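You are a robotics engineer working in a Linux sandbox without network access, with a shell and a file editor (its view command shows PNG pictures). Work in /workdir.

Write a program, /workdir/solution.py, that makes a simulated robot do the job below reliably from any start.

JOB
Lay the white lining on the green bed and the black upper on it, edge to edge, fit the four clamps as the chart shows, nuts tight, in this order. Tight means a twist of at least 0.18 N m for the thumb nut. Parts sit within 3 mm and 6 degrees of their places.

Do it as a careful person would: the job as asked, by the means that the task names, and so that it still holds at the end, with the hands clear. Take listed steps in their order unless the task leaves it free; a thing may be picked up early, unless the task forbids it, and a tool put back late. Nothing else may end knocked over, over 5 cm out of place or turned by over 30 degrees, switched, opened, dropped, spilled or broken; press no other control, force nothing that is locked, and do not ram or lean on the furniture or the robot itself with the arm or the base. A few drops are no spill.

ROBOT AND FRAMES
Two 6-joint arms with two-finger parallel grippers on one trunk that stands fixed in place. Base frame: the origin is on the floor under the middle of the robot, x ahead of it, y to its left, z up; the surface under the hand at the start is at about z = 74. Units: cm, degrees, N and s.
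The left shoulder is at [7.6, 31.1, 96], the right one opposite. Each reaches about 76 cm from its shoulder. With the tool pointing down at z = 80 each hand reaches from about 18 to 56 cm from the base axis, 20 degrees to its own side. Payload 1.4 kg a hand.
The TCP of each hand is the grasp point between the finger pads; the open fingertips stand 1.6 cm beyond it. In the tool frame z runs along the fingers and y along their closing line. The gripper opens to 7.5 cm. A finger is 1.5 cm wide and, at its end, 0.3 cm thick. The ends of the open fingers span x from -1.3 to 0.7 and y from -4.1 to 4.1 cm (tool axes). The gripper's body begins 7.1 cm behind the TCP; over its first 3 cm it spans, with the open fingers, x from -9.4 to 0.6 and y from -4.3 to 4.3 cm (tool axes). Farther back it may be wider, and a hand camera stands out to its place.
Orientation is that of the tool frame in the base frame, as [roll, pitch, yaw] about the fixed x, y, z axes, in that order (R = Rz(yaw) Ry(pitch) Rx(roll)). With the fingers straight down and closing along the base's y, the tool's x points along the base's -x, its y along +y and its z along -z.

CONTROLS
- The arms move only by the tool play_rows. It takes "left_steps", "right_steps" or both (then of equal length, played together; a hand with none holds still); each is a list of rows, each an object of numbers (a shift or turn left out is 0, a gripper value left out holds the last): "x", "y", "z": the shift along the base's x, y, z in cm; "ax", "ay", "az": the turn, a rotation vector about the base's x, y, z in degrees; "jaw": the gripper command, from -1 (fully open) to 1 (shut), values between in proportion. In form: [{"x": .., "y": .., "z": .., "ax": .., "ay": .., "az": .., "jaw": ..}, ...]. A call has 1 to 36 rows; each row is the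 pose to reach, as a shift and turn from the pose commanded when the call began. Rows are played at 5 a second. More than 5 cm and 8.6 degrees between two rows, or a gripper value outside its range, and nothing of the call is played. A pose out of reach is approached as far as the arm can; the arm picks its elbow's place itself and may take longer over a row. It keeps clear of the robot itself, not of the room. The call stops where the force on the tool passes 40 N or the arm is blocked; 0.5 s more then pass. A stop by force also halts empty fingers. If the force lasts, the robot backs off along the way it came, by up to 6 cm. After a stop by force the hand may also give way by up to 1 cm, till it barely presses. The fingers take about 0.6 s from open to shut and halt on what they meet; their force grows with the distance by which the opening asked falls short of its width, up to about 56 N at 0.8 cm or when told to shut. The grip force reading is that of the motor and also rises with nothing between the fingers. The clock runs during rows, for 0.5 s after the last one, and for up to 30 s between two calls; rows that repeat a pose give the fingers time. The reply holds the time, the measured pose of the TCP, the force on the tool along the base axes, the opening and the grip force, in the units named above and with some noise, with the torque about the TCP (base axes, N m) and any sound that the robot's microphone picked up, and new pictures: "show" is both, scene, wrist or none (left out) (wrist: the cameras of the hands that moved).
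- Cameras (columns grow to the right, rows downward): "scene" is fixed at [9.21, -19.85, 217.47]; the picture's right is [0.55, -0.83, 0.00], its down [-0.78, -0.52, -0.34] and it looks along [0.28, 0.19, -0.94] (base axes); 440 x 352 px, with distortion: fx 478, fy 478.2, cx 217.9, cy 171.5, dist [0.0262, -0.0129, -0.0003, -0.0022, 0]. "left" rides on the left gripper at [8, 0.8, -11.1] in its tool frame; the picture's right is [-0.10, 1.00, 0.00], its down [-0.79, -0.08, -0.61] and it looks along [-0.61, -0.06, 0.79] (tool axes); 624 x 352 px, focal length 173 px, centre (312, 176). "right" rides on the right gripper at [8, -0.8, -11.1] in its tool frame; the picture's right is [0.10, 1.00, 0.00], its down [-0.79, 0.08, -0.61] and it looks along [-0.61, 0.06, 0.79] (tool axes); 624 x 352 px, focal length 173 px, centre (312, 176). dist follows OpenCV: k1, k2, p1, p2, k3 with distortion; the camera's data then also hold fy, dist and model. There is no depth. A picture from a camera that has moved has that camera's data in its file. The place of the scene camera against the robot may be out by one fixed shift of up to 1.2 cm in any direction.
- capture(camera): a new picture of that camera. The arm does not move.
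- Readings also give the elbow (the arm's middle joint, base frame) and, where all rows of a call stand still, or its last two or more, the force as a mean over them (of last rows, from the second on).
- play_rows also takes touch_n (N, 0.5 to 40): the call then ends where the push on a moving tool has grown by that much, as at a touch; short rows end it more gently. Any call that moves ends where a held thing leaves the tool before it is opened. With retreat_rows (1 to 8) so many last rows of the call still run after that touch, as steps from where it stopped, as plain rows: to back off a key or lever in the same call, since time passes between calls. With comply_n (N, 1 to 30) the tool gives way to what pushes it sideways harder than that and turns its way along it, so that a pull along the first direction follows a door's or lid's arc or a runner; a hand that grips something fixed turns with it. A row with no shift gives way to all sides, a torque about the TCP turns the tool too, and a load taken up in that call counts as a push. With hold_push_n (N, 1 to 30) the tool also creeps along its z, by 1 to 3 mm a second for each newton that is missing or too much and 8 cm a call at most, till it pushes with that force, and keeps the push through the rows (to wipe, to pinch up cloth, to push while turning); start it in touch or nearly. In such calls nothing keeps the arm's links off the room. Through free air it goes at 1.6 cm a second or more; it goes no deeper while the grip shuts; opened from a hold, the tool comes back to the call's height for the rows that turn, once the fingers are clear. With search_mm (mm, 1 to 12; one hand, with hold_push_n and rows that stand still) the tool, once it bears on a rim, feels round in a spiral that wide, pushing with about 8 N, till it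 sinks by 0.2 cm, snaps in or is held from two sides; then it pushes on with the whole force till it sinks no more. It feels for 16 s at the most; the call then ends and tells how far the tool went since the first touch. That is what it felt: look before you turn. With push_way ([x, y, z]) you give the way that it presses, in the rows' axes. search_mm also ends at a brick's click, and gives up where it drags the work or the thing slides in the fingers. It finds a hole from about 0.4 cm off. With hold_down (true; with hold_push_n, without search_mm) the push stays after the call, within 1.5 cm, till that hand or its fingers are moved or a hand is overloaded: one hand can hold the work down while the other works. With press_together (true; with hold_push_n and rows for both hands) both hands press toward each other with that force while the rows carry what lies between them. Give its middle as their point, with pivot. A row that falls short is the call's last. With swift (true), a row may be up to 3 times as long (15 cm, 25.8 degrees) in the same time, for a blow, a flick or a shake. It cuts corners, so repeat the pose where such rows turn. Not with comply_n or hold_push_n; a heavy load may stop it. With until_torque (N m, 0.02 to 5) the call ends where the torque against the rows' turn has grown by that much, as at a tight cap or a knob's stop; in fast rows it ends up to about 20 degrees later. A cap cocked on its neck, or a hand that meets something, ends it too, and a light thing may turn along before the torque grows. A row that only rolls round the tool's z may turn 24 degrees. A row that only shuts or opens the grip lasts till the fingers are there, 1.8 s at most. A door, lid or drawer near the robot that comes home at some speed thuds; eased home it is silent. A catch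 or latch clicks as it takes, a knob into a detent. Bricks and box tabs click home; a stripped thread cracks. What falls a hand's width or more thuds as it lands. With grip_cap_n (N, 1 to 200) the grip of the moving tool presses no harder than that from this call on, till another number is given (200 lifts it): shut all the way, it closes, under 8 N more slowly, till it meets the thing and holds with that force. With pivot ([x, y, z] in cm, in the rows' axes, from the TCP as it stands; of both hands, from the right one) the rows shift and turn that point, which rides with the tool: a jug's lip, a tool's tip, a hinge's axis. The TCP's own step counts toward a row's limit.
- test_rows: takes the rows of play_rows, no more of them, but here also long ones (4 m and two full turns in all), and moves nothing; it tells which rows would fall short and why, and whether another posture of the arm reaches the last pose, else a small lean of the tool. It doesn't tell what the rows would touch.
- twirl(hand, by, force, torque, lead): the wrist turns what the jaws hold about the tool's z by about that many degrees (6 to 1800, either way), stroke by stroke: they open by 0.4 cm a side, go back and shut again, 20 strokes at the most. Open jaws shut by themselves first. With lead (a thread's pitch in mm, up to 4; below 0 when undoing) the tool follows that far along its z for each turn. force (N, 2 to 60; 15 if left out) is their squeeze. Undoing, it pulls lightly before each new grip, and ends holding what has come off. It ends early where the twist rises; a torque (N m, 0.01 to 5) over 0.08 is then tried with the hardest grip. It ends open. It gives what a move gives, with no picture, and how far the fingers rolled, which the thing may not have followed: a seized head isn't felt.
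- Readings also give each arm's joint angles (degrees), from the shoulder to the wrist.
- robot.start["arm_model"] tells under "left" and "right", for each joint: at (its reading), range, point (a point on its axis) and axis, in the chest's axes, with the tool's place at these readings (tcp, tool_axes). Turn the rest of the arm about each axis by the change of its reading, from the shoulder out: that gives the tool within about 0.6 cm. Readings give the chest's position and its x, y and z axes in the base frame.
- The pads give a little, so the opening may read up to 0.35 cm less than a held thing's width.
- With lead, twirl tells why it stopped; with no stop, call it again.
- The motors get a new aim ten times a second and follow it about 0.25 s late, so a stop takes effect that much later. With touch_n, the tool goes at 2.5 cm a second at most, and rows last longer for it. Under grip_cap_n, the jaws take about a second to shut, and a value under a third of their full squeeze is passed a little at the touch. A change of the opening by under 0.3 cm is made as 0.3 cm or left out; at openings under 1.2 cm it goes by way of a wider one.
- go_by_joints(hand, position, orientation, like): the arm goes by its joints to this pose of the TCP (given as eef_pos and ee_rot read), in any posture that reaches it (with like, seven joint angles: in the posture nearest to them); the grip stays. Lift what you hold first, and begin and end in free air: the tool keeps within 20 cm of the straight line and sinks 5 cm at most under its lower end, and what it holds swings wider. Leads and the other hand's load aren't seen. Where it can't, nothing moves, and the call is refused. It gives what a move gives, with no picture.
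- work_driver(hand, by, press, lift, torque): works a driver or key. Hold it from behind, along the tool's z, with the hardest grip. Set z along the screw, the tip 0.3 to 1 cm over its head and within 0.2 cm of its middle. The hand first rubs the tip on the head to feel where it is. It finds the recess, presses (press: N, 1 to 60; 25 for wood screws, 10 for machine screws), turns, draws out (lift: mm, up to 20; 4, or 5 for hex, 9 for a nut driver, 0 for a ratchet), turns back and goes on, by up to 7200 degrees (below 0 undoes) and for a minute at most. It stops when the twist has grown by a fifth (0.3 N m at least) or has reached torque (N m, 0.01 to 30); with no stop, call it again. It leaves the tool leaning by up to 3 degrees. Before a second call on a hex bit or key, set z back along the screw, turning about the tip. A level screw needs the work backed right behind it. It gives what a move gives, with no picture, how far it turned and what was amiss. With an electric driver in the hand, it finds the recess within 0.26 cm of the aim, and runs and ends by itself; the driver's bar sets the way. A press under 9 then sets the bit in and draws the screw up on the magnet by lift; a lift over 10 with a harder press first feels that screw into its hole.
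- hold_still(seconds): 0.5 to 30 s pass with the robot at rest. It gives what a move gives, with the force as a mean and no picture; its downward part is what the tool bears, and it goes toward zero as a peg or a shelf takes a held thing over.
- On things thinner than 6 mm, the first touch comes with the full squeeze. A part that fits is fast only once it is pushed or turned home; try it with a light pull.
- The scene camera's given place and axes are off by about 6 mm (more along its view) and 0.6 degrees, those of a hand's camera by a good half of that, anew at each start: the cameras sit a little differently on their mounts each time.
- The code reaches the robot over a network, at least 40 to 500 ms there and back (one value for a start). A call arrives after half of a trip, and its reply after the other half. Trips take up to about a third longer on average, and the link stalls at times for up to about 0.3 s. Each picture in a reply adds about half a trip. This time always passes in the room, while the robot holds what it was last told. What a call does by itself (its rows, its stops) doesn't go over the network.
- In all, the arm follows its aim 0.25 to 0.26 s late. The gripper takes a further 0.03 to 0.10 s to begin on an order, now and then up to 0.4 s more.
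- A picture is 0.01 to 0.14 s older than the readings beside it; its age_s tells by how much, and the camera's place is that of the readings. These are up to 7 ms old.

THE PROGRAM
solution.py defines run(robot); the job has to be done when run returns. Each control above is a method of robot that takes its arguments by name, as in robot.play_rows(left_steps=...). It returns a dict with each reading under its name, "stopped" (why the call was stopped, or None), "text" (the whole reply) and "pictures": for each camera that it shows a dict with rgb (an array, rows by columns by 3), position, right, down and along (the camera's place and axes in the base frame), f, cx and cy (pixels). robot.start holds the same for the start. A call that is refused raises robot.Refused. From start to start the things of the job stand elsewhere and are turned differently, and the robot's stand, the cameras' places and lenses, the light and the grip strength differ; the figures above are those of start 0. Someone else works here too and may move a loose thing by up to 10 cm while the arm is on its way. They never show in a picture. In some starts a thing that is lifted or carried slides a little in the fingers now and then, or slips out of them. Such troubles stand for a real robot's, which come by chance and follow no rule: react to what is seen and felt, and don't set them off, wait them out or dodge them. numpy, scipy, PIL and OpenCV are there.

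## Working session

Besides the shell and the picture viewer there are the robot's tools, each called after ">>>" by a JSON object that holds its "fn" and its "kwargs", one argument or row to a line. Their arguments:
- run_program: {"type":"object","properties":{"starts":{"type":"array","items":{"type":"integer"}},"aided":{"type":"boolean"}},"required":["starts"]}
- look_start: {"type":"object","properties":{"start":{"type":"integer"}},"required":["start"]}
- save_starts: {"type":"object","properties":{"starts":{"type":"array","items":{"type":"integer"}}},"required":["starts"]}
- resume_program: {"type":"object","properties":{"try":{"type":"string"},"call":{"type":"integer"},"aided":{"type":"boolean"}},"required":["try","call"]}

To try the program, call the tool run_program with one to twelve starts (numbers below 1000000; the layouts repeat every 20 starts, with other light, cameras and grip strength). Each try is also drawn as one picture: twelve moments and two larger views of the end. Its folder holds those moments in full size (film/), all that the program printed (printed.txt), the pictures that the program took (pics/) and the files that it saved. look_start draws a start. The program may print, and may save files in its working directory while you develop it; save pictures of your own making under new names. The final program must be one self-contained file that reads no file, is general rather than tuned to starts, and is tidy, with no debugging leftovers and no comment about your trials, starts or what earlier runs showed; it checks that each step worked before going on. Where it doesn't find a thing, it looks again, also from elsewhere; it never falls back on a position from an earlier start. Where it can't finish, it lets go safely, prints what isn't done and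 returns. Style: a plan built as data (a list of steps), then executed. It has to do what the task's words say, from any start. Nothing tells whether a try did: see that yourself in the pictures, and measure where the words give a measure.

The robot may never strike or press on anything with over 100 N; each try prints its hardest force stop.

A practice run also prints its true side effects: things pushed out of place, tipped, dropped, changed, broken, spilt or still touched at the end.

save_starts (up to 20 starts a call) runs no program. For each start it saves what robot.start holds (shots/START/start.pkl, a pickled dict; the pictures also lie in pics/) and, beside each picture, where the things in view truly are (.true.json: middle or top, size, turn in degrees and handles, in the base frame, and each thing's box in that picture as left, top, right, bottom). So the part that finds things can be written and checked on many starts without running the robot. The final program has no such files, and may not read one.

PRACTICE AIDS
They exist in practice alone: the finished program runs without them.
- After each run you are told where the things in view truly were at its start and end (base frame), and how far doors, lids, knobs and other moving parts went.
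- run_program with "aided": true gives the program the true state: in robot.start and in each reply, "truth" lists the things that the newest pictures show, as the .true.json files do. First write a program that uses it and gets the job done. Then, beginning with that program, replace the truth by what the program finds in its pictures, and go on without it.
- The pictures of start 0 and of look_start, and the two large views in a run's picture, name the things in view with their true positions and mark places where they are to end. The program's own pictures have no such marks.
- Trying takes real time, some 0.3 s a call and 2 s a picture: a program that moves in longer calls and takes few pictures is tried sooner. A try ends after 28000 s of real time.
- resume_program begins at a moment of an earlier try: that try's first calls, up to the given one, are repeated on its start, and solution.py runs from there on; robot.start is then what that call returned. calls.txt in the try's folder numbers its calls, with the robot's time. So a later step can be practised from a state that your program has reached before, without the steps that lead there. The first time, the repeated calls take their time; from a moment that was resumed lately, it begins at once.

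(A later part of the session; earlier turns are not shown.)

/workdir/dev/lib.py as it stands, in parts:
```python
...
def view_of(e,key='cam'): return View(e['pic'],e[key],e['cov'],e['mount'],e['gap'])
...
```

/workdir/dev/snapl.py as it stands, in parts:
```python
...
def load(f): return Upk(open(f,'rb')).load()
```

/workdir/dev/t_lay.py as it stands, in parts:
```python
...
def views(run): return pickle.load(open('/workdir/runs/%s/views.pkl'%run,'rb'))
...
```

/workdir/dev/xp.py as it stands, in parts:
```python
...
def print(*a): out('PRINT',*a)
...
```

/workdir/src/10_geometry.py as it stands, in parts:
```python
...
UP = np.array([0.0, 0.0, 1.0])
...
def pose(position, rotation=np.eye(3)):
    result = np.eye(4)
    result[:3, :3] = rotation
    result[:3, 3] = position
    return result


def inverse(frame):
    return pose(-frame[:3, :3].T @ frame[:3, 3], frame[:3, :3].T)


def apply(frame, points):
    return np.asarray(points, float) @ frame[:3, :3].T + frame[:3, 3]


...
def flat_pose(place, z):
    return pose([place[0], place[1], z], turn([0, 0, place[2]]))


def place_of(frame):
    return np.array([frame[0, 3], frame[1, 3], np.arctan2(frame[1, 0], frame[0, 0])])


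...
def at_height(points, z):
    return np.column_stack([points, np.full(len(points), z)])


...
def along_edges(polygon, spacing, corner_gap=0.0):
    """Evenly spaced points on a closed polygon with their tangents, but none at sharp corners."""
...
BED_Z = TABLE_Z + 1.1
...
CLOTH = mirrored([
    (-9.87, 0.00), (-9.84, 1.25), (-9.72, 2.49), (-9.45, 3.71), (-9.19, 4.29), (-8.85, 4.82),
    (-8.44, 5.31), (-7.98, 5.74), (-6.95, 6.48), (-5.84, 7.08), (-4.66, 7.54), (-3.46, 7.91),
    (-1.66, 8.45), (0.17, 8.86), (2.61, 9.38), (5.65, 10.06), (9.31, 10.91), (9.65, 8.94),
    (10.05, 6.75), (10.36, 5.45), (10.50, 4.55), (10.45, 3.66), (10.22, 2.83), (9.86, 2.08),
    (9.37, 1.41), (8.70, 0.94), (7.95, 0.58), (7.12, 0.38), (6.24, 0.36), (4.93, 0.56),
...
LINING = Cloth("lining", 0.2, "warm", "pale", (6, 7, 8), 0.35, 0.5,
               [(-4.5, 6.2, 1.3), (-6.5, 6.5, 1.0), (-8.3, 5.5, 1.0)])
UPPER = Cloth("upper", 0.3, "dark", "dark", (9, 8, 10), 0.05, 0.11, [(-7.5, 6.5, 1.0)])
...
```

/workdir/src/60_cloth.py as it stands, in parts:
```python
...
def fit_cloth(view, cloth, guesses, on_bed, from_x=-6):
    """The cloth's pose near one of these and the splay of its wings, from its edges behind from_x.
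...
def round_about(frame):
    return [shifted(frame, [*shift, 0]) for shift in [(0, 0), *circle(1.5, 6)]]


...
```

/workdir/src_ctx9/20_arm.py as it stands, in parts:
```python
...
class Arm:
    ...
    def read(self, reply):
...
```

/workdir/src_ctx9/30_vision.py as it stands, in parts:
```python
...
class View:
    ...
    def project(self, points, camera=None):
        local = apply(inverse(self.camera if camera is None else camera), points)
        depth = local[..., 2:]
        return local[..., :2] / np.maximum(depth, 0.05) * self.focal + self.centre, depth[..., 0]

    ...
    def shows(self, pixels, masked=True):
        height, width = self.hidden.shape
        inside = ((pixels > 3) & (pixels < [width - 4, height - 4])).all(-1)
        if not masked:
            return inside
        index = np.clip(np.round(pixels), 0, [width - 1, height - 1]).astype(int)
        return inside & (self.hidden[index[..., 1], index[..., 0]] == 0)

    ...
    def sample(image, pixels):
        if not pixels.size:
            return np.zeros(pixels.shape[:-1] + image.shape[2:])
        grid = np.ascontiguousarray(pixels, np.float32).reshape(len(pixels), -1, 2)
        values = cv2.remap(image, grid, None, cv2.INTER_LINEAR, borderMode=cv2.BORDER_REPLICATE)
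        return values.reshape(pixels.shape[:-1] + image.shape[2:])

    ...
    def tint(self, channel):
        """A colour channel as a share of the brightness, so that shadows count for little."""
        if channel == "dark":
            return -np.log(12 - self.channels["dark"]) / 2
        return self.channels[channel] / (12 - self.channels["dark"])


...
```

```bash
cd /workdir && cat dev/xc.py dev/x20.py dev/cs.sh dev/cl2.sh dev/sum.sh dev/pl.sh; cat dev/harness.py | head -80
```

```text
def rel(frame,goal):
    if frame is None: return 'NONE'
    e=place_of(inverse(goal)@frame);return '(%.2f %.2f %.1f)'%(e[0],e[1],e[2]/DEG)
def peek(b,a,tag):
    b.rig.stay(a,show='wrist');say(a,tag);cloth_truth()
def spread(b,a,shift,g0,g1,n,**o):
    aims=[shifted(a.aim,np.array(shift)*(k+1)/n) for k in range(n)]
    rows=[row_to(x,a.aim,g0+(g1-g0)*(k+1)/n) for k,x in enumerate(aims)]
    a.aim=aims[-1];b.rig.read(b.rig.robot.play_rows(**{a.side+'_steps':rows+rows[-1:]},**o))
import os
def variant(first):
    return max(int(d[:3]) for d in os.listdir('/workdir/runs') if d[:3].isdigit() and os.path.exists('/workdir/runs/'+d+'/film.png'))+1-first
_fc=fit_cloth
def fit_cloth(view,cloth,frame,on_bed,*a,**kw):
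    f=_fc(view,cloth,frame,on_bed,*a,**kw)
    if on_bed: out('      seen',cloth.name,rel(f[0],G['bench'].pallet),'' if f[1] is None else 's%.1f'%(f[1]/DEG));cloth_truth()
    return f
_stay=Rig.stay
def stay(self,arm,**o):
    r=_stay(self,arm,**o)
    if 'hold_push_n' in o: say(arm,'push',o,'aim below %.2f'%(arm.read_pose[2,3]-arm.aim[2,3]))
    return r
Rig.stay=stay
def experiment(b,st):
    for number,(name,action,*arguments) in enumerate(PLAN):
        if number<=st.get('step',-1): continue
        if name==os.environ.get('X',STOP): break
        action(b,*arguments);out('DONE',stamp(),name)
        if 'lay' in name: cloth_truth()
        if number>2: snap(step=number)
STOP=''
#!/bin/bash
# one line per lay of the upper, and the end state
for d in /workdir/runs/$1_*; do echo "== ${d#*_}: $(dev/cl2.sh $d | awk '/lay the lining/{printf "L@%s ",$2;p=1} /PINCH/{printf "P%s/%s ",$7,$5} p&&/seen upper/{$1=$2=$3="";printf "%s",$0} /SLID/{printf " SLID "} /LET GO/{printf " LETGO "} /lay the upper/{printf " U@%s",$2} /PRINT|Trouble|Error/{printf " %s",$0}' | sed 's/  */ /g')"
grep -A2 "DONE.*lay the upper" $d/out.txt | tail -2 | sed 's/TRUE //; s/\[7[0-9.]* .*top/top/; s/open 1.0 //; s/[][]//g; s/, / /g; s/\b0\././g; s/  */ /g' | tr '\n' '|'; echo; done
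#!/bin/bash
# very compact cloth log: truth lines only when they change
T=1 W=200 dev/cl.sh $1 | sed '/DONE.*lay the upper/q' | awk '/TRUE/{k=$2; if(last[k]==$0)next; last[k]=$0} {print}' | sed 's/TRUE //; s/open 1.0 //; s/[][]//g; s/, / /g; s/ t[0-9]* / /; s/ w[0-9]* / /; s/0\././g' | grep -v "calibrate\|find the"
#!/bin/bash
for R in /workdir/runs/$1*; do echo "== ${R##*/}"; grep "^DONE\|^END\|PRINT\|Trouble:\|Error" $R/out.txt | grep -v "find the\|calibrate" | cut -c1-120 | sed 's/^DONE //; s/ t[0-9]* w[0-9]* / /; s/fit the //; s/lay the //' | awk '{printf "%s; ", $0}'; echo; done
#!/bin/bash
# compact parts log
R=${1:-$(ls -d /workdir/runs/*| tail -1)}; echo $R
grep -v "capture\| look \|TRUE\|SNAP\|  seen \|push [lr]" $R/out.txt | sed 's/  */ /g; s/ w[0-9]* / /; s/ F \[[^]]*\]//; s/\[ 0\. -0\. /[/; s/\[-0\. 0\. /[/; s/known.*//' | cut -c1-${W:-150}


# ================================================================ development harness
import pickle, time, traceback, io
np.set_printoptions(precision=2,suppress=True,linewidth=220)
def out(*a):
    with open('out.txt','a') as f: f.write(' '.join(map(str,a))+'\n')
class Logged:
    def __init__(s,robot,base=0):
        s._r=robot;s.n=base;s.start=robot.start;s.Refused=robot.Refused;s.t0=time.time();s.last=robot.start;s.truth=robot.start.get('truth',[]);s.calls=[]
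    def __getattr__(s,name):
        f=getattr(s._r,name)
        def g(**kw):
            r=f(**kw);s.n+=1
            if 'time_s' in r: s.last=r
            if r.get('truth') and r.get('pictures'): s.truth=r['truth']
            extra=[l[:260] for l in r['text'].split('\n') if l and not l.startswith(('left_','right_','time_s','chest','left joints','right joints','pictures','left picture','right picture'))]
            if extra or r.get('stopped'): out('   !',s.n,name,r.get('stopped'),extra)
            if 'time_s' in r: open('calls2.txt','a').write('%d %.1f %s L %.2f %.0f R %.2f %.0f\n'%(s.n,r['time_s'],name,r['left_finger_gap'],r['left_grip_force'],r['right_finger_gap'],r['right_grip_force']))
            return r
        return g
class Pk(pickle.Pickler):
    def persistent_id(s,o):
        if isinstance(o,Logged): return 'ROBOT'
        if isinstance(o,(type,Kind,Cloth)) or callable(o):
            for k,v in globals().items():
                if v is o: return k
class Upk(pickle.Unpickler):
    def persistent_load(s,k): return G['robot'] if k=='ROBOT' else globals()[k]
G={'views':[]}
def stamp(): r=G['robot'];return '%d t%.0f w%.0f'%(r.n,r.last['time_s'],time.time()-r.t0)
def snap(**kw):
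    b=G['bench'];reply=b.rig.reply;b.rig.reply=None
    with open('snap%d.pkl'%G['robot'].n,'wb') as f: Pk(f).dump(dict(bench=b,P=G['P'],**kw))
    b.rig.reply=reply;out('SNAP',stamp(),{k:v for k,v in kw.items() if k=='step'})
def say(arm,tag='',*more):
    T=arm.tool;Q=inverse(G['bench'].pallet)@T if G['bench'].pallet is not None else T
    out(stamp(),tag,arm.side[0],Q[:3,3],'yaw %.1f tilt'%(yaw_of(Q)/DEG),Q[:2,2]/DEG,'F',arm.force,'M',arm.moment,'gap',arm.gap,arm.grip,*more)
def truths(name): return [t for t in G['robot'].truth if name in t['name']]
def to_world(frame): return G['bench'].pallet@inverse(flat_pose(G['P'],0))@frame
def true_frame(t): return to_world(flat_pose([*t['centre'][:2],t['yaw']*DEG+np.pi],t['centre'][2]-t['size'][2]/2)@pose([0.1*('clamp' in t['name']),0,0]))
def true_part(kind,near):
    ts=truths('finger clamp' if kind is CLAMP else 'thumb nut')
    if ts: return min(ts,key=lambda t:np.linalg.norm(true_frame(t)[:3,3]-near))
OWN=np.array([(9.3,-10.9),(9.3,10.9),(-8.8,4.8),(-8.8,-4.8)])
def cloth_truth():
    for t in truths('junior'):
        c=np.array(t['own_corners'])
        if abs(t['centre'][1]-G['P'][1])<15: out('      TRUE',t['name'][7:],(c[:,:2]-G['P'][:2]-OWN).round(1).tolist(),c[:,2],'top',t['top_z'],'open',t['lies_open'],'c',(np.array(t['centre'][:2])-G['P'][:2]-[1,0]).round(1))
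def true_place(name):
    c=np.array(truths(name)[0]['own_corners'])[:,:2];m=OWN.mean(0);s=(OWN-m).T@(c-c.mean(0))
    yaw=np.arctan2(s[0,1]-s[1,0],s[0,0]+s[1,1]);return to_world(flat_pose(np.r_[c.mean(0)-turn([0,0,yaw])[:2,:2]@m,yaw],0))
def brief(step): return '%s %s'%(step[:3].round(2),(step[3:]/DEG).round(1))
_look=Bench.look
def look(self,arm,view=None,*a,**kw):
    view=view or self.rig.view(arm);C0=view.camera;cov=view.covariance;n=len(arm.sightings)
    v=_look(self,arm,view,*a,**kw)
    say(arm,'look','| cam moved',brief(difference(v.camera,C0)),'used' if len(arm.sightings)>n else 'UNUSED')
    G["robot"].truth=G["robot"].truth
    G['views'].append(dict(n=G['robot'].n,side=arm.side,pic=dict(rgb=v.rgb.astype(np.uint8),f=v.focal,cx=v.centre[0],cy=v.centre[1]),prior=C0,cov=cov,cam=v.camera,mount=v.mount,gap=arm.gap,truth=G['robot'].truth,P=G['P'],pallet=self.pallet,joints=arm.joints,play=arm.play,errors=arm.errors))
    return v
Bench.look=look
def setup(robot):
    if robot.start['time_s']>1:
        tr_,call=open('/workdir/dev/resume.txt').read().split()[:2]
        G['robot']=Logged(robot,int(call))
        st=Upk(open('/workdir/runs/%s/snap%s.pkl'%(tr_,call),'rb')).load()
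        G['bench'],G['P']=st['bench'],st['P'];G['bench'].rig.reply=robot.start
        return st
    G['robot']=Logged(robot);G['bench']=Bench(Rig(G['robot']));G['P']=np.zeros(3)
    for t in robot.start.get('truth',[]):
        if 'lining' in t['name']: G['P']=np.array([t['centre'][0]+2.5,t['centre'][1]-31.48,0])
        if 'upper' in t['name']: G['P']=np.array([t['centre'][0]+2.5,t['centre'][1]+31.52,0])
    return {}
def run(robot):
    st=setup(robot)
    try: experiment(G['bench'],st)
    except Exception: out(traceback.format_exc()[-1500:])
    out('END',stamp())
    pickle.dump(G['views'],open('views.pkl','wb'))
```

```bash
cd /workdir && cat dev/x24.py; for d in runs/062_*; do echo "== $d"; grep "seen lining" $d/out.txt | sed 's/ *seen lining//' | tr '\n' ' '; echo; done
```

```text
def corners(name):
    return np.array(truths(name)[0]['own_corners'])
def dev(name,f):
    return apply(inverse(f),apply(to_world(np.eye(4)),corners(name)))[:,:2]-OWN
def fmt(name,f):
    d=dev(name,f);m=(d[0,0]-d[1,0])/21.8
    r=d-np.column_stack([-(OWN[:,1])*m,(OWN[:,0]-9.3)*m])-d[:2].mean(0)
    return 'y%.1f yaw %.0f spl %.1f toe %s top %.1f'%(d[:2,1].mean(),m/DEG,d[1,1]-d[0,1],' '.join('%.1f'%v for v in r[2:].ravel()),truths(name)[0]['top_z']-74)
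SETS=[dict(push=4),dict(push=4,gap=5,x=-5.5),dict(gap=5,x=-5.5),dict(pitch=-15),dict(pitch=10),dict(yaw=-10),dict(y=.8),dict(y=-.8),
      dict(push=5,gap=6,x=-5),dict(x=-5),dict(push=4,gap=5,x=-5.5,pitch=-15),dict(push=3,gap=4.5,x=-5.75)]
def experiment(b,st):
    global PINCH_GAP
    b.find_pallet();b.find_chart()
    rng=np.random.default_rng(int(abs(G['robot'].start['right_eef_pos'][0])*1000))
    b.calibrate('left');name='lining'
    for n,k in enumerate(rng.permutation(len(SETS))):
        c=dict(dict(push=6,gap=4,x=-6,pitch=0,yaw=0,y=0),**SETS[k])
        PINCH_GAP=c['gap'];L=Layer(b,LINING)
        def hand(frame,x,z,tilt=0.0,y=0.0):
            tips=nudged(tool_pose([x,y,z],L.yaw,c['pitch']*DEG),[0,0,0,0,-tilt*DEG,0])
            return frame@tips@inverse(FINGERTIPS)
        L.hand=hand
        try:
            f=L.approach();a=L.arm;top0=truths(name)[0]['top_z']-74
            L.pinch_x=max(L.pinch_x,c['x'])
            s='T %s %s x%.1f top0 %.1f '%(chr(65+k),str(SETS[k]).replace(' ','').replace("'",''),L.pinch_x,top0)
            f=f@flat_pose([L.pinch_x,c['y'],c['yaw']*DEG],0)@pose([-L.pinch_x,0,0])
            if not L.pinch(f,c['push']): out(s,'FAIL',a.gap);continue
            L.pinch_y+=c['y']
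            s+='g%.2f/%.0f '%(a.gap,a.grip)
            aim=L.rest@pose([-1.5,1,0])
            stages=L.stages(aim)
            stages[-1]=L.hand(aim,L.fold_x+2.4,6.3,25,L.pinch_y)
            L.draw_down(stages);b.look(a)
            s+=' '.join(fmt(name,aim).split()[1:5])
            L.let_go(5)
            b.rig.stay(a,show='wrist');b.look(a)
            out(s,'|',' '.join(fmt(name,aim).split()[2:]),'n',G['robot'].n)
        except Trouble as t: out('T',chr(65+k),'trouble',t);b.rig.stay(L.arm,gap=4)
== runs/062_start0
 (0.20 0.34 13.3) s0.8  (0.41 1.43 -8.3) s2.0  (-1.14 -0.88 9.0) s3.6  (-0.87 -0.86 8.9) s3.2  (-0.57 -0.23 2.3) s3.6  (0.47 0.61 -4.9) s1.2  (0.10 -0.29 2.9) s0.4  (0.23 -0.29 3.0) s0.4  (0.10 -0.06 1.2) s0.4  (-0.13 0.31 -0.0) s0.4  (-0.16 0.30 0.1) s0.4  (-0.12 0.28 0.1) s0.4  (-0.27 0.09 1.8) s0.4  (-0.15 0.27 0.4) s0.4  (0.09 0.15 -1.0) s0.4  (-0.00 -0.01 0.4) s0.4 
== runs/062_start13
 (0.27 -0.65 -8.8) s0.8  (-0.04 -0.06 -2.2) s1.2  (-0.27 -0.09 -0.7) s1.2  (-0.16 -0.05 -1.0) s0.8  (-0.20 -0.93 1.9) s0.4  (-0.06 -0.91 1.9) s0.4  (0.03 0.00 -0.4) s0.4  (0.04 0.00 -0.5) s0.4  (0.05 0.01 -0.3) s0.4  (0.03 0.01 -0.3) s0.4  (0.05 0.02 0.2) s0.4 
== runs/062_start19
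 (0.12 -1.61 -17.7) s1.6  (0.15 -0.02 -14.6) s-0.0  (-1.34 -0.28 4.4) s2.4  (-0.58 -0.17 2.1) s2.4  (-0.05 -0.30 3.8) s1.6  (-0.14 -0.26 1.9) s-0.0  (-0.08 -0.33 2.5) s0.4  (-0.04 0.08 -0.9) s0.4  (-0.03 0.11 -1.0) s0.4  (0.01 0.20 -2.1) s0.4  (0.15 -0.20 3.6) s0.4  (-0.04 -0.15 1.1) s0.4  (0.04 -0.15 1.8) s0.4  (-0.08 -0.02 -0.4) s0.4  (0.06 -0.10 1.2) s0.4  (0.06 0.21 -1.1) s0.4  (0.10 0.11 0.6) s0.4  (0.07 -0.01 1.7) s0.4  (0.07 0.11 0.6) s0.4  (0.03 0.16 -0.5) s0.4  (-0.02 0.04 0.6) s0.4 
== runs/062_start2
 (0.52 -0.57 -4.8) s0.4  (-0.24 -0.08 -1.1) s0.8  (-0.18 0.06 -2.0) s0.4  (-0.20 0.64 -3.2) s-0.4  (-0.12 0.65 -3.1) s-0.0  (-0.10 0.04 -0.4) s-0.0  (-0.09 0.06 -0.5) s-0.0  (-0.06 0.05 -0.5) s-0.0  (-0.03 0.02 -0.1) s-0.0  (-0.05 0.04 -0.2) s-0.0 
== runs/062_start3
 (1.09 -0.41 -0.4) s-0.8  (-0.19 -0.10 1.9) s-1.2  (-0.08 0.22 -0.1) s-0.8  (0.06 0.84 -4.5) s0.4  (0.09 0.86 -4.0) s0.4  (0.08 0.26 -1.2) s0.8  (0.21 -0.08 0.8) s0.8  (0.18 -0.06 1.0) s0.8  (0.03 0.18 0.3) s0.4  (0.05 0.09 0.4) s0.4 
== runs/062_start9
 (0.48 -1.05 -9.1) s-0.0  (-0.42 -0.12 -3.9) s0.8  (-0.30 -0.06 -0.1) s0.8  (-0.03 0.11 -1.2) s0.4  (-0.16 -0.82 2.6) s0.4  (-0.09 -0.83 2.7) s0.4  (-0.05 0.04 0.2) s0.4  (-0.04 0.03 0.3) s0.4  (-0.04 0.03 0.2) s0.4  (-0.02 0.02 0.4) s0.4  (-0.07 0.06 0.4) s0.4 
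```

```bash
cd /workdir && cat src/30_vision.py; cat dev/vw.py; cat dev/lib.py | head -40
```

```text
# ---------------------------------------------------------------- pictures

def hand_solids(gap):
    """Convex point sets in the tool frame that make up the hand as its camera sees it."""
    finger = np.vstack([FINGER, [(-5.5, 0, -5.3), (0.7, 0, -5.3), (0.7, 2.6, -6.6)]])
    finger = finger + [0, gap / 2, 0]
    body = [(x, y, z) for x in (-9, 0.9) for y in (-5.0, 5.0) for z in (-5.9, -12)]
    return [finger, finger * [1, -1, 1], np.array(body)]


class View:
    """A hand camera's picture, with the camera's pose as far as it is known."""

    def __init__(self, picture, camera, covariance, mount, gap):
        self.rgb = picture["rgb"].astype(np.float32)
        self.focal = picture["f"]
        self.centre = np.array([picture["cx"], picture["cy"]], float)
        self.camera, self.covariance, self.mount, self.gap = camera, covariance, mount, gap
        red, green, blue = cv2.split(self.rgb)
        warm = (red + green) / 2 - blue
        self.channels = {
            "green": green - (red + blue) / 2,
            "dark": -(red + green + blue) / 3,
            "warm": warm,
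            "steel": cv2.GaussianBlur(warm, (0, 0), 0.7),
            "red": red - (green + blue) / 2,
            "brass": np.minimum(red, green) - blue,
            "pale": red,
        }
        self.hidden = np.zeros(red.shape, np.uint8)
        for solid in hand_solids(gap):
            self.hide(solid, mount)

    @property
    def tool(self):
        return self.camera @ inverse(self.mount)

    def hide(self, solid, camera=None, border=3):
        """Leaves the part of the picture that a convex solid covers out of all searches."""
        pixels, depth = self.project(solid, camera)
        if depth.min() > 0.3:
            hull = cv2.convexHull(np.round(np.clip(pixels, -4000, 4000)).astype(np.int32))
            cv2.fillConvexPoly(self.hidden, hull, 1)
            cv2.polylines(self.hidden, [hull], True, 1, 2 * border)

    def project(self, points, camera=None):
        local = apply(inverse(self.camera if camera is None else camera), points)
        depth = local[..., 2:]
        return local[..., :2] / np.maximum(depth, 0.05) * self.focal + self.centre, depth[..., 0]

    def on_plane(self, pixels, z):
        """Where the rays through these pixels meet a level plane; nan where they don't."""
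        flat = (np.asarray(pixels, float) - self.centre) / self.focal
        rays = np.concatenate([flat, np.ones(flat.shape[:-1] + (1,))], -1) @ self.camera[:3, :3].T
        reach = (z - self.camera[2, 3]) / np.where(rays[..., 2:] < -0.05, rays[..., 2:], np.nan)
        return self.camera[:3, 3] + rays * reach

    def shows(self, pixels, masked=True):
        height, width = self.hidden.shape
        inside = ((pixels > 3) & (pixels < [width - 4, height - 4])).all(-1)
        if not masked:
            return inside
        index = np.clip(np.round(pixels), 0, [width - 1, height - 1]).astype(int)
        return inside & (self.hidden[index[..., 1], index[..., 0]] == 0)

    @staticmethod
    def sample(image, pixels):
        if not pixels.size:
            return np.zeros(pixels.shape[:-1] + image.shape[2:])
        grid = np.ascontiguousarray(pixels, np.float32).reshape(len(pixels), -1, 2)
        values = cv2.remap(image, grid, None, cv2.INTER_LINEAR, borderMode=cv2.BORDER_REPLICATE)
        return values.reshape(pixels.shape[:-1] + image.shape[2:])

    def edges(self, channel, pixels, normals, reach):
        """Along each outward normal, where the channel falls most steeply, and how steeply."""
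        runs = np.arange(-reach - 2, reach + 2.01, 0.5)
        across = np.column_stack([-normals[:, 1], normals[:, 0]])
        profile = sum(self.sample(self.channels[channel], (pixels + k * across)[:, None]
                                  + runs[None, :, None] * normals[:, None]) for k in (-1, 0, 1))
        fall = ndimage.gaussian_filter1d(profile / 3, 1.6, axis=1, order=1) * -2
        best = fall[:, 4:-4].argmax(1) + 4
        before, peak, after = (fall[np.arange(len(best)), best + k] for k in (-1, 0, 1))
        fine = 0.5 * (before - after) / np.minimum(before - 2 * peak + after, -1e-6)
        offsets = runs[best] + 0.5 * np.clip(fine, -1, 1)
        return offsets, np.where((peak >= before) & (peak >= after), peak, 0)

    def tint(self, channel):
        """A colour channel as a share of the brightness, so that shadows count for little."""
        if channel == "dark":
            return -np.log(12 - self.channels["dark"]) / 2
        return self.channels[channel] / (12 - self.channels["dark"])


LEAST_FALL = {"green": 3.0, "dark": 7.0, "warm": 2.5, "steel": 1.2, "red": 4.0, "brass": 4.0,
              "pale": 7.0}
EDGE_NOISE = 0.6


class Body:
    """A rigid thing whose outline is sought in a picture.

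    Its outline is a function of the eye's position in the body's frame that gives points and
    tangents, running counterclockwise round the thing as the eye sees it. The spread says how
    far its pose may be off, by a step in world axes; without one it is fixed.
    """

    def __init__(self, frame, outline, channel, spread=None, masked=True, check=None):
        self.frame = self.expected = frame
        self.outline, self.channel, self.masked, self.check = outline, channel, masked, check
        self.spread = None if spread is None else np.maximum(spread, 1e-5)
        self.in_view = self.matched = self.closeness = 0

    def measure(self, view, reach):
        """Finds the outline's edges near where they are expected."""
        self.points, tangents = self.outline(apply(inverse(self.frame), view.camera[:3, 3]))
        world = apply(self.frame, self.points)
        pixels, depth = view.project(world)
        ahead = view.project(apply(self.frame, self.points + 0.02 * tangents))[0] - pixels
        self.normals = unit(np.column_stack([-ahead[:, 1], ahead[:, 0]]))
        self.visible = (depth > 3) & view.shows(pixels, self.masked)
        pixels = np.where(self.visible[:, None], pixels, 0)
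        offsets, fall = view.edges(self.channel, pixels, self.normals, reach)
        self.found = pixels + offsets[:, None] * self.normals
        self.good = (self.visible & (fall > LEAST_FALL[self.channel])
                     & view.shows(self.found, self.masked))
        if self.check:
            self.good &= self.check(view, self.found, self.normals)

    def linearise(self, view):
        """Each edge's miss in pixels, with its slopes by the camera's step and by the body's."""
        world = apply(self.frame, self.points[self.good])
        pixels, depth = view.project(world)
        normals = self.normals[self.good]
        misses = ((self.found[self.good] - pixels) * normals).sum(1)
        inward = -((pixels - view.centre) * normals).sum(1)
        slopes = np.column_stack([normals * view.focal, inward]) / depth[:, None]
        slopes = slopes @ view.camera[:3, :3].T
        by_camera = -np.hstack([slopes, cross(world - view.camera[:3, 3], slopes)])
        by_body = np.hstack([slopes, cross(world - self.frame[:3, 3], slopes)])
        self.in_view, self.matched = self.visible.sum(), (np.abs(misses) < 1.0).sum()
        self.closeness = (1 / (1 + misses ** 2)).sum()
        return misses, by_camera, by_body

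    @property
    def match(self):
        return self.matched / max(self.in_view, 1)


def fit(view, bodies, reaches, move_camera=True):
    """Moves the camera and the loose bodies till their outlines lie on the picture's edges.

    Returns what the picture alone says of the camera: a pose and its information matrix.
    """
    loose = [body for body in bodies if body.spread is not None]
    size = 6 + 6 * len(loose)
    expected = view.camera
    prior = np.linalg.inv(view.covariance) if move_camera else 1e10 * np.eye(6)
    for reach in reaches:
        for body in bodies:
            body.measure(view, reach)
        for _ in range(3):
            normal, pull = np.zeros((size, size)), np.zeros(size)
            for body in bodies:
                misses, by_camera, by_body = body.linearise(view)
                slopes = np.zeros((len(misses), size))
                slopes[:, :6] = by_camera
                if body in loose:
                    own = slice(6 + 6 * loose.index(body), 12 + 6 * loose.index(body))
                    slopes[:, own] = by_body
                    normal[own, own] += np.diag(body.spread ** -2.0)
                    pull[own] += difference(body.expected, body.frame) / body.spread ** 2
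                scale = max(0.5, reach / 4)
                weights = 1 / (1 + (misses / scale) ** 2) / max(EDGE_NOISE, scale) ** 2
                normal += slopes.T @ (slopes * weights[:, None])
                pull += slopes.T @ (misses * weights)
            seen = (normal.copy(), pull.copy(), view.camera)
            normal[:6, :6] += prior
            pull[:6] += prior @ difference(expected, view.camera)
            step = np.linalg.solve(normal, pull)
            view.camera = nudged(view.camera, step[:6])
            for k, body in enumerate(loose):
                body.frame = nudged(body.frame, step[6 + 6 * k:12 + 6 * k])
    if move_camera:
        view.covariance = np.linalg.inv(normal)[:6, :6]
    normal, pull, camera = seen
    share = normal[:6, 6:] @ np.linalg.inv(normal[6:, 6:])
    information = normal[:6, :6] - share @ normal[6:, :6]
    damping = np.diag([1.0] * 3 + [400.0] * 3)
    step = np.linalg.solve(information + damping, pull[:6] - share @ pull[6:])
    return nudged(camera, step), information


def flat_outline(polygon, spacing, wall=0.0, where=None):
    """The top of a flat thing, or the part of it where a test holds.

    On its near side it shows its wall, which is that high; with None that side is left out.
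    """
    points, tangents = (at_height(part, 0) for part in along_edges(polygon, spacing, 0.6))
    if where:
        points, tangents = points[where(points)], tangents[where(points)]

    def outline(eye):
        far = cross(points - eye, tangents)[:, 2] > 0
        if wall is None:
            return points[far], tangents[far]
        return points - np.outer(~far, wall * UP), tangents
    return outline


def finger_outline(gap):
    points, tangents = [], []
    for first, count in ((0, 16), (1, 4), (3, 8), (4, 12)):
        side = FINGER[first + 1] - FINGER[first]
        points += [FINGER[first] + side * k for k in np.linspace(0.15, 0.88, count)]
        tangents += [-unit(side)] * count
    points = np.array(points) + [0, gap / 2, 0]
    mirror = np.array([1, -1, 1])
    both = np.vstack([points, points * mirror]), np.vstack([tangents, tangents * -mirror])
    return lambda eye: both


BED_OUTLINE = flat_outline(BED, 0.6)
PLATE_OUTLINE = flat_outline(PLATE, 1.2, wall=None)


def green_beside(way):
    """A test that keeps the edges with a broad green inside (way -1) or outside (way 1)."""
    def check(view, pixels, normals):
        beside = pixels[:, None] + way * np.array([[1.5], [3.0]]) * normals[:, None]
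        return (view.sample(view.tint("green"), beside) > 0.17).all(1)
    return check


def flat_spread(shift, yaw):
    return np.array([shift, shift, 0.01, 0, 0, yaw])


def find_flat(view, image, polygon, z, middle, reach, yaws=np.arange(0, 360, 10) * DEG):
    """Where, within reach of the middle, a flat shape stands out best as bright in the image.

    The image is laid out on the plane, and the shape's inside is compared with a band round it.
    Gives the place, or None if nothing stands out.
    """
    cell, half = 0.5, 32
    runs = np.arange(-int(reach / cell) - half, int(reach / cell) + half + 1) * cell
    grid = np.stack(np.meshgrid(middle[0] + runs, middle[1] + runs), -1)
    pixels, depth = view.project(np.dstack([grid, np.full(grid.shape[:2], z)]))
    seen = (view.shows(pixels) & (depth > 3)).astype(np.float32)
    values = view.sample(image, pixels)
    layers = cv2.merge([seen, seen * values, seen * values ** 2])
    best = (1.0, None)
    for yaw in yaws:
        corners = polygon @ turn([0, 0, yaw])[:2, :2].T / cell + half
        shape = cv2.fillPoly(np.zeros((2 * half + 1,) * 2, np.float32),
                             [np.round(corners * 16).astype(np.int32)], 1, shift=4)
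        share, means, variance = 1, [], 0.02 ** 2
        for area in (shape - cv2.erode(shape, np.ones((9, 9))),
                     cv2.dilate(shape, np.ones((7, 7))) - shape):
            sums = cv2.filter2D(layers, -1, area / area.sum())[half:-half, half:-half]
            count = np.maximum(sums[..., 0], 1e-3)
            means.append(sums[..., 1] / count)
            variance = variance + np.maximum(sums[..., 2] / count - means[-1] ** 2, 0)
            share = np.minimum(share, count)
        score = (means[0] - means[1]) / np.sqrt(variance) * np.clip(2.5 * share - 0.5, 0, 1)
        if score.max() > best[0]:
            where = np.unravel_index(score.argmax(), score.shape)
            best = (score.max(), np.r_[grid[half:-half, half:-half][where], yaw])
    return best[1]
import sys,pickle,cv2,numpy as np
sys.path.insert(0,'/workdir/dev')
from mont import mont
ims=[]
crop=[int(v) for v in sys.argv[1].split(',')];scale=float(sys.argv[2]);cols=int(sys.argv[3])
for a in sys.argv[4:]:
    run,ns=a.split(':');V=pickle.load(open(f'/workdir/runs/{run}/views.pkl','rb'))
    for n in ns.split(','):
        v=[v for v in V if v['n']==int(n)][-1]
        im=cv2.resize(np.ascontiguousarray(v['pic']['rgb'][crop[1]:crop[3],crop[0]:crop[2],::-1]),None,fx=scale,fy=scale,interpolation=cv2.INTER_CUBIC)
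        cv2.putText(im,f'{run} {n}',(3,14),0,0.5,(0,255,255),1);ims.append(im)
mont(ims,'/tmp/m.png',cols,1)
import pickle,numpy as np,glob,json,sys,time
exec(''.join(open(p).read() for p in sorted(glob.glob('/workdir/src/*.py'))))
np.set_printoptions(precision=2,suppress=True,linewidth=200)
def surveys():
    for f in sorted(glob.glob('/workdir/runs/02[78]_*/views.pkl')):
        d=pickle.load(open(f,'rb'))
        if len(d['log'])>5: yield f.split('/')[-2],d
def view_of(e,key='cam'): return View(e['pic'],e[key],e['cov'],e['mount'],e['gap'])
def true_frame(t):
    return flat_pose([*t['centre'][:2],t['yaw']*DEG+np.pi],t['centre'][2]-t['size'][2]/2)@pose([0.1*('clamp' in t['name']),0,0])
def tile(v,c,half=30,K=5,marks=(),label='',gamma=0.8):
    x0,y0=np.round(np.array(c)-half).astype(int)
    im=cv2.warpAffine(v.rgb.astype(np.uint8)[:,:,::-1],np.float32([[K,0,-x0*K+0.],[0,K,-y0*K+0.]]),(int(2*half*K),int(2*half*K)),flags=cv2.INTER_CUBIC)
    im=(255*(im/255.)**gamma).astype(np.uint8)
    for px,col in marks:
        for q in (np.array(px)-[x0,y0])*K: cv2.circle(im,tuple(np.round(np.clip(q,-1e4,1e4)).astype(int)),1,col,-1)
    cv2.putText(im,label,(2,12),0,0.4,(0,255,255),1)
    return im
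def sheet(tiles,cols,path='/workdir/v/m.png'):
    tiles=list(tiles)
    while len(tiles)%cols: tiles.append(tiles[0]*0)
    cv2.imwrite(path,np.vstack([np.hstack(tiles[k:k+cols]) for k in range(0,len(tiles),cols)]))
```

```bash
cd /workdir && cat > dev/t_tuck.py <<'EOF'
exec(open('/workdir/dev/lib.py').read())
OWN=np.array([(9.3,-10.9),(9.3,10.9),(-8.8,4.8),(-8.8,-4.8)])
rows=[]
for f in sorted(glob.glob('/workdir/runs/0[3-6]*/views.pkl')):
    try: V=pickle.load(open(f,'rb'))
    except Exception: continue
    if not isinstance(V,list): continue
    for v in V:
        if 'truth' not in v or v.get('pallet') is None: continue
        L=[t for t in v['truth'] if 'junior' in t['name'] and abs(t['centre'][1]-v['P'][1])<5]
        if not L or v['gap']<7: continue
        tool=v['cam']@inverse(v['mount'])
        q=apply(inverse(v['pallet']),tool[:3,3])
        if not(84<q[2]<90 and np.hypot(*q[:2])<7): continue
        top=max(L,key=lambda t:'upper' in t['name'])
        rows.append((f.split('/')[-2],v,top))
print(len(rows))
pickle.dump(rows,open('/tmp/tuck.pkl','wb'))
import collections
print(collections.Counter((r[0][:3],r[2]['name']) for r in rows))
EOF
python3 dev/t_tuck.py
```

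```text
130
Counter({('062', 'junior lining'): 21, ('046', 'junior lining'): 20, ('058', 'junior lining'): 18, ('058', 'junior upper'): 17, ('060', 'junior lining'): 17, ('060', 'junior upper'): 7, ('062', 'junior upper'): 6, ('041', 'junior lining'): 4, ('046', 'junior upper'): 4, ('038', 'junior lining'): 3, ('039', 'junior lining'): 3, ('040', 'junior upper'): 2, ('032', 'junior lining'): 1, ('033', 'junior lining'): 1, ('034', 'junior lining'): 1, ('035', 'junior lining'): 1, ('036', 'junior lining'): 1, ('037', 'junior lining'): 1, ('041', 'junior upper'): 1, ('045', 'junior upper'): 1})
```

```bash
cd /workdir && cat > dev/t_tuck2.py <<'EOF'
exec(open('/workdir/dev/lib.py').read())
OWN=np.array([(9.3,-10.9),(9.3,10.9),(-8.8,4.8),(-8.8,-4.8)])
rows=pickle.load(open('/tmp/tuck.pkl','rb'))
tiles=[]
for run,v,t in rows:
    if run[:3] not in ('058','060','062','046'): continue
    cloth=LINING if 'lining' in t['name'] else UPPER
    view=view_of(v)
    goal=v['pallet']@pose(UP*(BED_Z+0.2*(cloth is UPPER)))
    fr,sp=fit_cloth(view,cloth,round_about(goal),True)
    if fr is None: print(run,v['n'],'none');continue
    c=np.array(t['own_corners']);d=c[:,:2]-v['P'][:2]-OWN
    rel=place_of(inverse(goal)@fr)
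    ideal=apply(flat_pose(rel,0),at_height(OWN,0))[:,:2]
    res=c[:,:2]-v['P'][:2]-ideal
    pts,tg=along_edges(CLOTH,0.4)
    keep=pts[:,0]<-2;pts,tg=pts[keep],tg[keep]
    inward=np.column_stack([-tg[:,1],tg[:,0]])
    s=''
    for dep in (0.4,0.7,1.0):
        px,_=view.project(apply(fr,at_height(pts+dep*inward,cloth.thickness)))
        ok=view.shows(px)
        if cloth is LINING: bad=view.sample(view.tint('green'),px[:,None])[:,0]>0.17
        else:
            val=view.sample(-view.channels['dark'],px[:,None])[:,0];bad=val>2*np.median(val)+15
        s+=' %d/%d'%((bad&ok).sum(),ok.sum())
    if cloth is LINING or any(int(x.split('/')[0]) for x in s.split()): print(run[1:].replace('_start',':'),v['n'],cloth.name[0],'toe',' '.join('%.1f'%x for x in res[2:].ravel()),'top %.1f'%(t['top_z']-75.3),s)
EOF
python3 dev/t_tuck2.py | sed 's/\b0\././g'
```

```text
46:19 33 l toe .2 -.2 .2 .6 top .6  13/64 8/64 0/64
46:19 46 l toe .1 -.1 .0 .4 top .5  9/64 0/64 0/64
46:19 91 l toe .0 -.2 .0 .4 top .5  10/56 0/64 0/64
46:19 136 l toe .0 -.2 .1 .4 top .5  10/54 0/61 0/64
46:19 180 l toe .1 -.2 .1 .3 top .5  10/57 0/64 0/64
46:2 58 l toe .2 -.1 1.1 1.2 top 3.5  3/32 10/35 20/36
46:2 75 l toe .1 -.0 .2 .3 top .5  5/37 0/39 0/42
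46:2 116 l toe -.0 -.0 .2 .3 top .6  0/24 0/26 0/26
46:2 160 l toe .1 -.0 .1 .3 top .6  0/23 0/24 0/25
46:2 198 l toe .1 -.0 .1 .4 top .6  4/30 0/32 0/34
46:3 45 l toe .3 -.2 .1 1.2 top 1.0  24/49 18/52 11/57
46:3 60 l toe .1 -.2 .1 .2 top .3  6/47 3/50 0/53
46:3 103 l toe .0 -.1 .1 .3 top .3  8/50 4/53 0/60
46:3 143 l toe .0 .0 .1 .4 top .3  8/50 2/55 0/62
46:3 171 l toe .0 -.0 .0 .4 top .3  8/50 2/55 0/61
46:3 223 u toe -.0 -.3 .0 .2 top 1.0  8/64 5/64 0/64
46:3 266 u toe -.0 -.3 .0 .2 top 1.0  8/64 5/64 0/64
46:3 282 u toe -.0 -.4 .0 .1 top 1.0  4/64 5/64 0/64
46:3 312 u toe .0 -.4 .1 .1 top 1.0  2/52 4/56 0/64
46:4 38 l toe .2 -.2 .2 .6 top .7  21/64 10/64 3/64
46:4 51 l toe .1 -.1 .1 .3 top .5  12/64 3/64 0/64
46:4 85 l toe .1 -.2 .1 .2 top .5  12/51 3/56 0/64
46:4 126 l toe .1 -.1 .1 .3 top .5  13/55 3/64 0/64
46:4 165 l toe .1 -.1 .1 .3 top .5  13/55 3/61 0/64
58:13 34 l toe .1 -.2 .1 .6 top .7  14/64 7/64 3/64
58:13 49 l toe .1 -.1 .0 .3 top .4  11/64 4/64 0/64
58:13 88 l toe .1 -.1 .1 .3 top .4  10/64 3/64 0/64
58:13 126 l toe .1 -.2 .1 .2 top .4  10/64 4/64 0/64
58:13 176 u toe .6 -.8 .3 -.1 top 2.2  3/64 22/64 8/64
58:13 214 u toe .3 -.4 -.0 .2 top 1.0  22/64 8/64 0/64
58:13 228 u toe .3 -.5 .0 .2 top 1.0  22/64 9/64 0/64
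58:13 237 u toe .3 -.5 .0 .1 top 1.0  22/64 9/64 0/64
58:2 40 l toe .0 -.7 .3 -.1 top .7  15/64 9/64 0/64
58:2 57 l toe .0 -.2 .1 .0 top .3  5/64 0/64 0/64
58:2 86 l toe .0 -.2 .0 .0 top .4  5/64 0/64 0/64
58:2 131 u toe .1 -.4 .1 .2 top 1.0  9/64 9/64 0/64
58:2 146 u toe -.0 -.4 .0 .2 top 1.0  7/64 7/64 0/64
58:2 163 u toe .0 -.3 .0 .2 top 1.0  8/64 8/64 0/64
58:2 172 u toe -.0 -.4 .0 .2 top 1.0  8/64 8/64 0/64
58:3 38 l toe .1 -.4 .2 .3 top .7  9/47 6/52 0/56
58:3 53 l toe .2 -.0 .1 .3 top .4  7/48 0/51 0/56
58:3 71 l toe .1 -.1 .1 .3 top .4  9/50 0/54 0/61
58:3 78 l toe .1 -.1 .1 .3 top .4  7/47 0/52 0/56
58:3 87 l toe .1 -.1 .1 .3 top .4  7/47 0/50 0/55
58:3 128 u toe -.1 -.6 .1 .1 top 1.0  7/64 8/64 0/64
58:3 159 u toe -.3 -.6 .0 .0 top 1.0  6/64 5/64 0/64
58:3 188 u toe -.2 -.6 .0 .0 top 1.0  7/64 5/64 0/64
58:3 215 u toe -.2 -.6 .1 .0 top 1.0  7/64 6/64 0/64
58:4 40 l toe -.0 -.7 .2 .1 top .6  15/64 8/64 1/64
58:4 56 l toe .0 -.4 .0 .1 top .4  11/64 0/64 0/64
58:4 93 l toe .1 -.3 .1 .2 top .4  12/64 1/64 0/64
58:4 132 u toe .3 -.6 -.0 .4 top 1.3  12/64 13/64 3/64
58:4 162 u toe .3 -.6 .2 .3 top 1.3  0/64 15/64 5/64
58:4 169 u toe .3 -.5 .1 .4 top 1.3  2/64 14/64 3/64
58:4 177 u toe .3 -.8 .2 .1 top 1.3  0/64 15/64 6/64
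58:9 38 l toe .0 -.5 .3 .2 top .8  15/64 7/64 2/64
58:9 55 l toe .1 -.1 .0 .2 top .4  8/64 0/64 0/64
58:9 100 l toe .0 -.2 .1 .2 top .4  7/56 0/64 0/64
58:9 123 u toe -.0 -.1 .1 .2 top .8  5/64 4/64 0/64
60:0 38 l toe .9 -.2 .3 1.7 top 2.6  31/52 25/56 25/64
60:0 51 l toe .1 -.1 .2 .5 top .5  17/55 8/61 2/64
60:0 93 l toe .1 -.1 .2 .5 top .5  11/46 5/49 3/53
60:0 128 u toe .1 -.3 .0 .2 top 1.0  4/64 0/64 0/64
60:0 145 u toe .1 -.3 -.0 .1 top 1.0  4/63 0/64 0/64
60:0 177 u toe .1 -.2 -.0 .2 top 1.0  5/59 0/64 0/64
60:13 55 l toe .1 -.6 .3 .3 top .7  19/64 11/64 2/64
60:13 68 l toe .1 -.0 -.0 .6 top .5  10/64 0/64 0/64
60:13 105 l toe .1 -.1 -.0 .6 top .5  12/64 0/64 0/64
60:13 135 l toe .0 -.2 .0 .4 top .5  13/64 0/64 0/64
60:13 159 l toe .0 -.3 .1 .3 top .5  13/62 0/64 0/64
60:13 177 u toe .1 -.0 .0 .4 top .9  3/64 5/64 0/64
60:19 34 l toe .0 -.4 .3 .4 top 1.1  17/64 12/64 4/64
60:19 49 l toe .1 -.1 .1 .4 top .6  14/64 0/64 0/64
60:19 90 l toe .1 -.2 .1 .3 top .7  14/64 0/64 0/64
60:19 133 u toe .2 -.0 .0 .6 top 1.0  4/64 5/64 0/64
60:4 39 l toe -.1 -.6 .2 .1 top .6  15/64 9/64 1/64
60:4 52 l toe -.0 -.5 .1 -.0 top .4  13/64 2/64 0/64
60:4 83 l toe .0 -.4 .1 .1 top .4  14/64 5/64 0/64
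60:4 120 u toe .0 -.0 -.0 .3 top .9  0/64 4/64 0/64
60:5 34 l toe .2 -.2 .2 .4 top .6  16/57 9/64 0/64
60:5 47 l toe .1 -.1 .1 .1 top .3  6/64 0/64 0/64
60:5 77 l toe .0 -.1 .1 .2 top .4  6/57 0/64 0/64
60:5 101 u toe -.1 -.2 -.1 .4 top .8  10/62 5/64 0/64
62:0 44 l toe .1 -2.0 .3 .1 top 3.3  23/54 29/62 25/64
62:0 63 l toe .1 -.1 .1 .4 top .4  9/54 3/59 0/64
62:0 107 l toe .2 -.2 .1 .4 top .5  2/41 2/44 0/47
62:0 121 l toe .1 -.2 .1 .4 top .4  4/45 3/48 0/52
62:0 158 u toe .2 -.3 .0 .1 top 1.0  9/64 0/64 0/64
62:0 165 u toe .0 -.2 .0 .2 top 1.0  8/64 0/64 0/64
62:13 38 l toe .2 -.4 .2 .6 top .8  20/64 13/64 9/64
62:13 59 l toe .2 -.2 .0 .5 top .5  14/64 11/64 0/64
62:13 93 l toe .1 -.3 .1 .4 top .5  16/64 10/64 0/64
62:19 42 l toe .3 -.1 .3 1.7 top 1.7  25/64 23/64 13/64
62:19 66 l toe .2 -.3 .2 .5 top .8  17/64 12/64 4/64
62:19 98 l toe .1 -.2 .0 .6 top .8  16/64 11/64 3/64
62:19 137 l toe .2 -.2 .1 .6 top .8  17/64 12/64 4/64
62:19 148 l toe .2 -.4 .2 .5 top .8  17/64 12/64 5/64
62:2 34 l toe .1 -.6 .2 .1 top .7  19/64 10/64 0/64
62:2 56 l toe .0 -.1 .0 .0 top .3  0/64 0/64 0/64
62:2 94 l toe .0 -.2 .1 .0 top .3  0/64 0/64 0/64
62:3 33 l toe .8 .0 5.6 4.0 top 4.3  37/58 41/64 38/64
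62:3 53 l toe .0 -.2 5.2 2.9 top 2.2  27/48 29/52 29/59
62:3 83 l toe .1 -.3 4.8 3.4 top 2.2  29/49 31/53 28/58
62:9 38 l toe .1 -.4 .3 .5 top 1.1  20/64 13/64 6/64
62:9 61 l toe .1 -.1 .0 .4 top .6  13/64 0/64 0/64
62:9 103 l toe .1 -.1 .1 .3 top .6  14/59 2/64 0/64
62:9 138 u toe .0 -.1 -.0 .4 top .9  9/64 5/64 0/64
```

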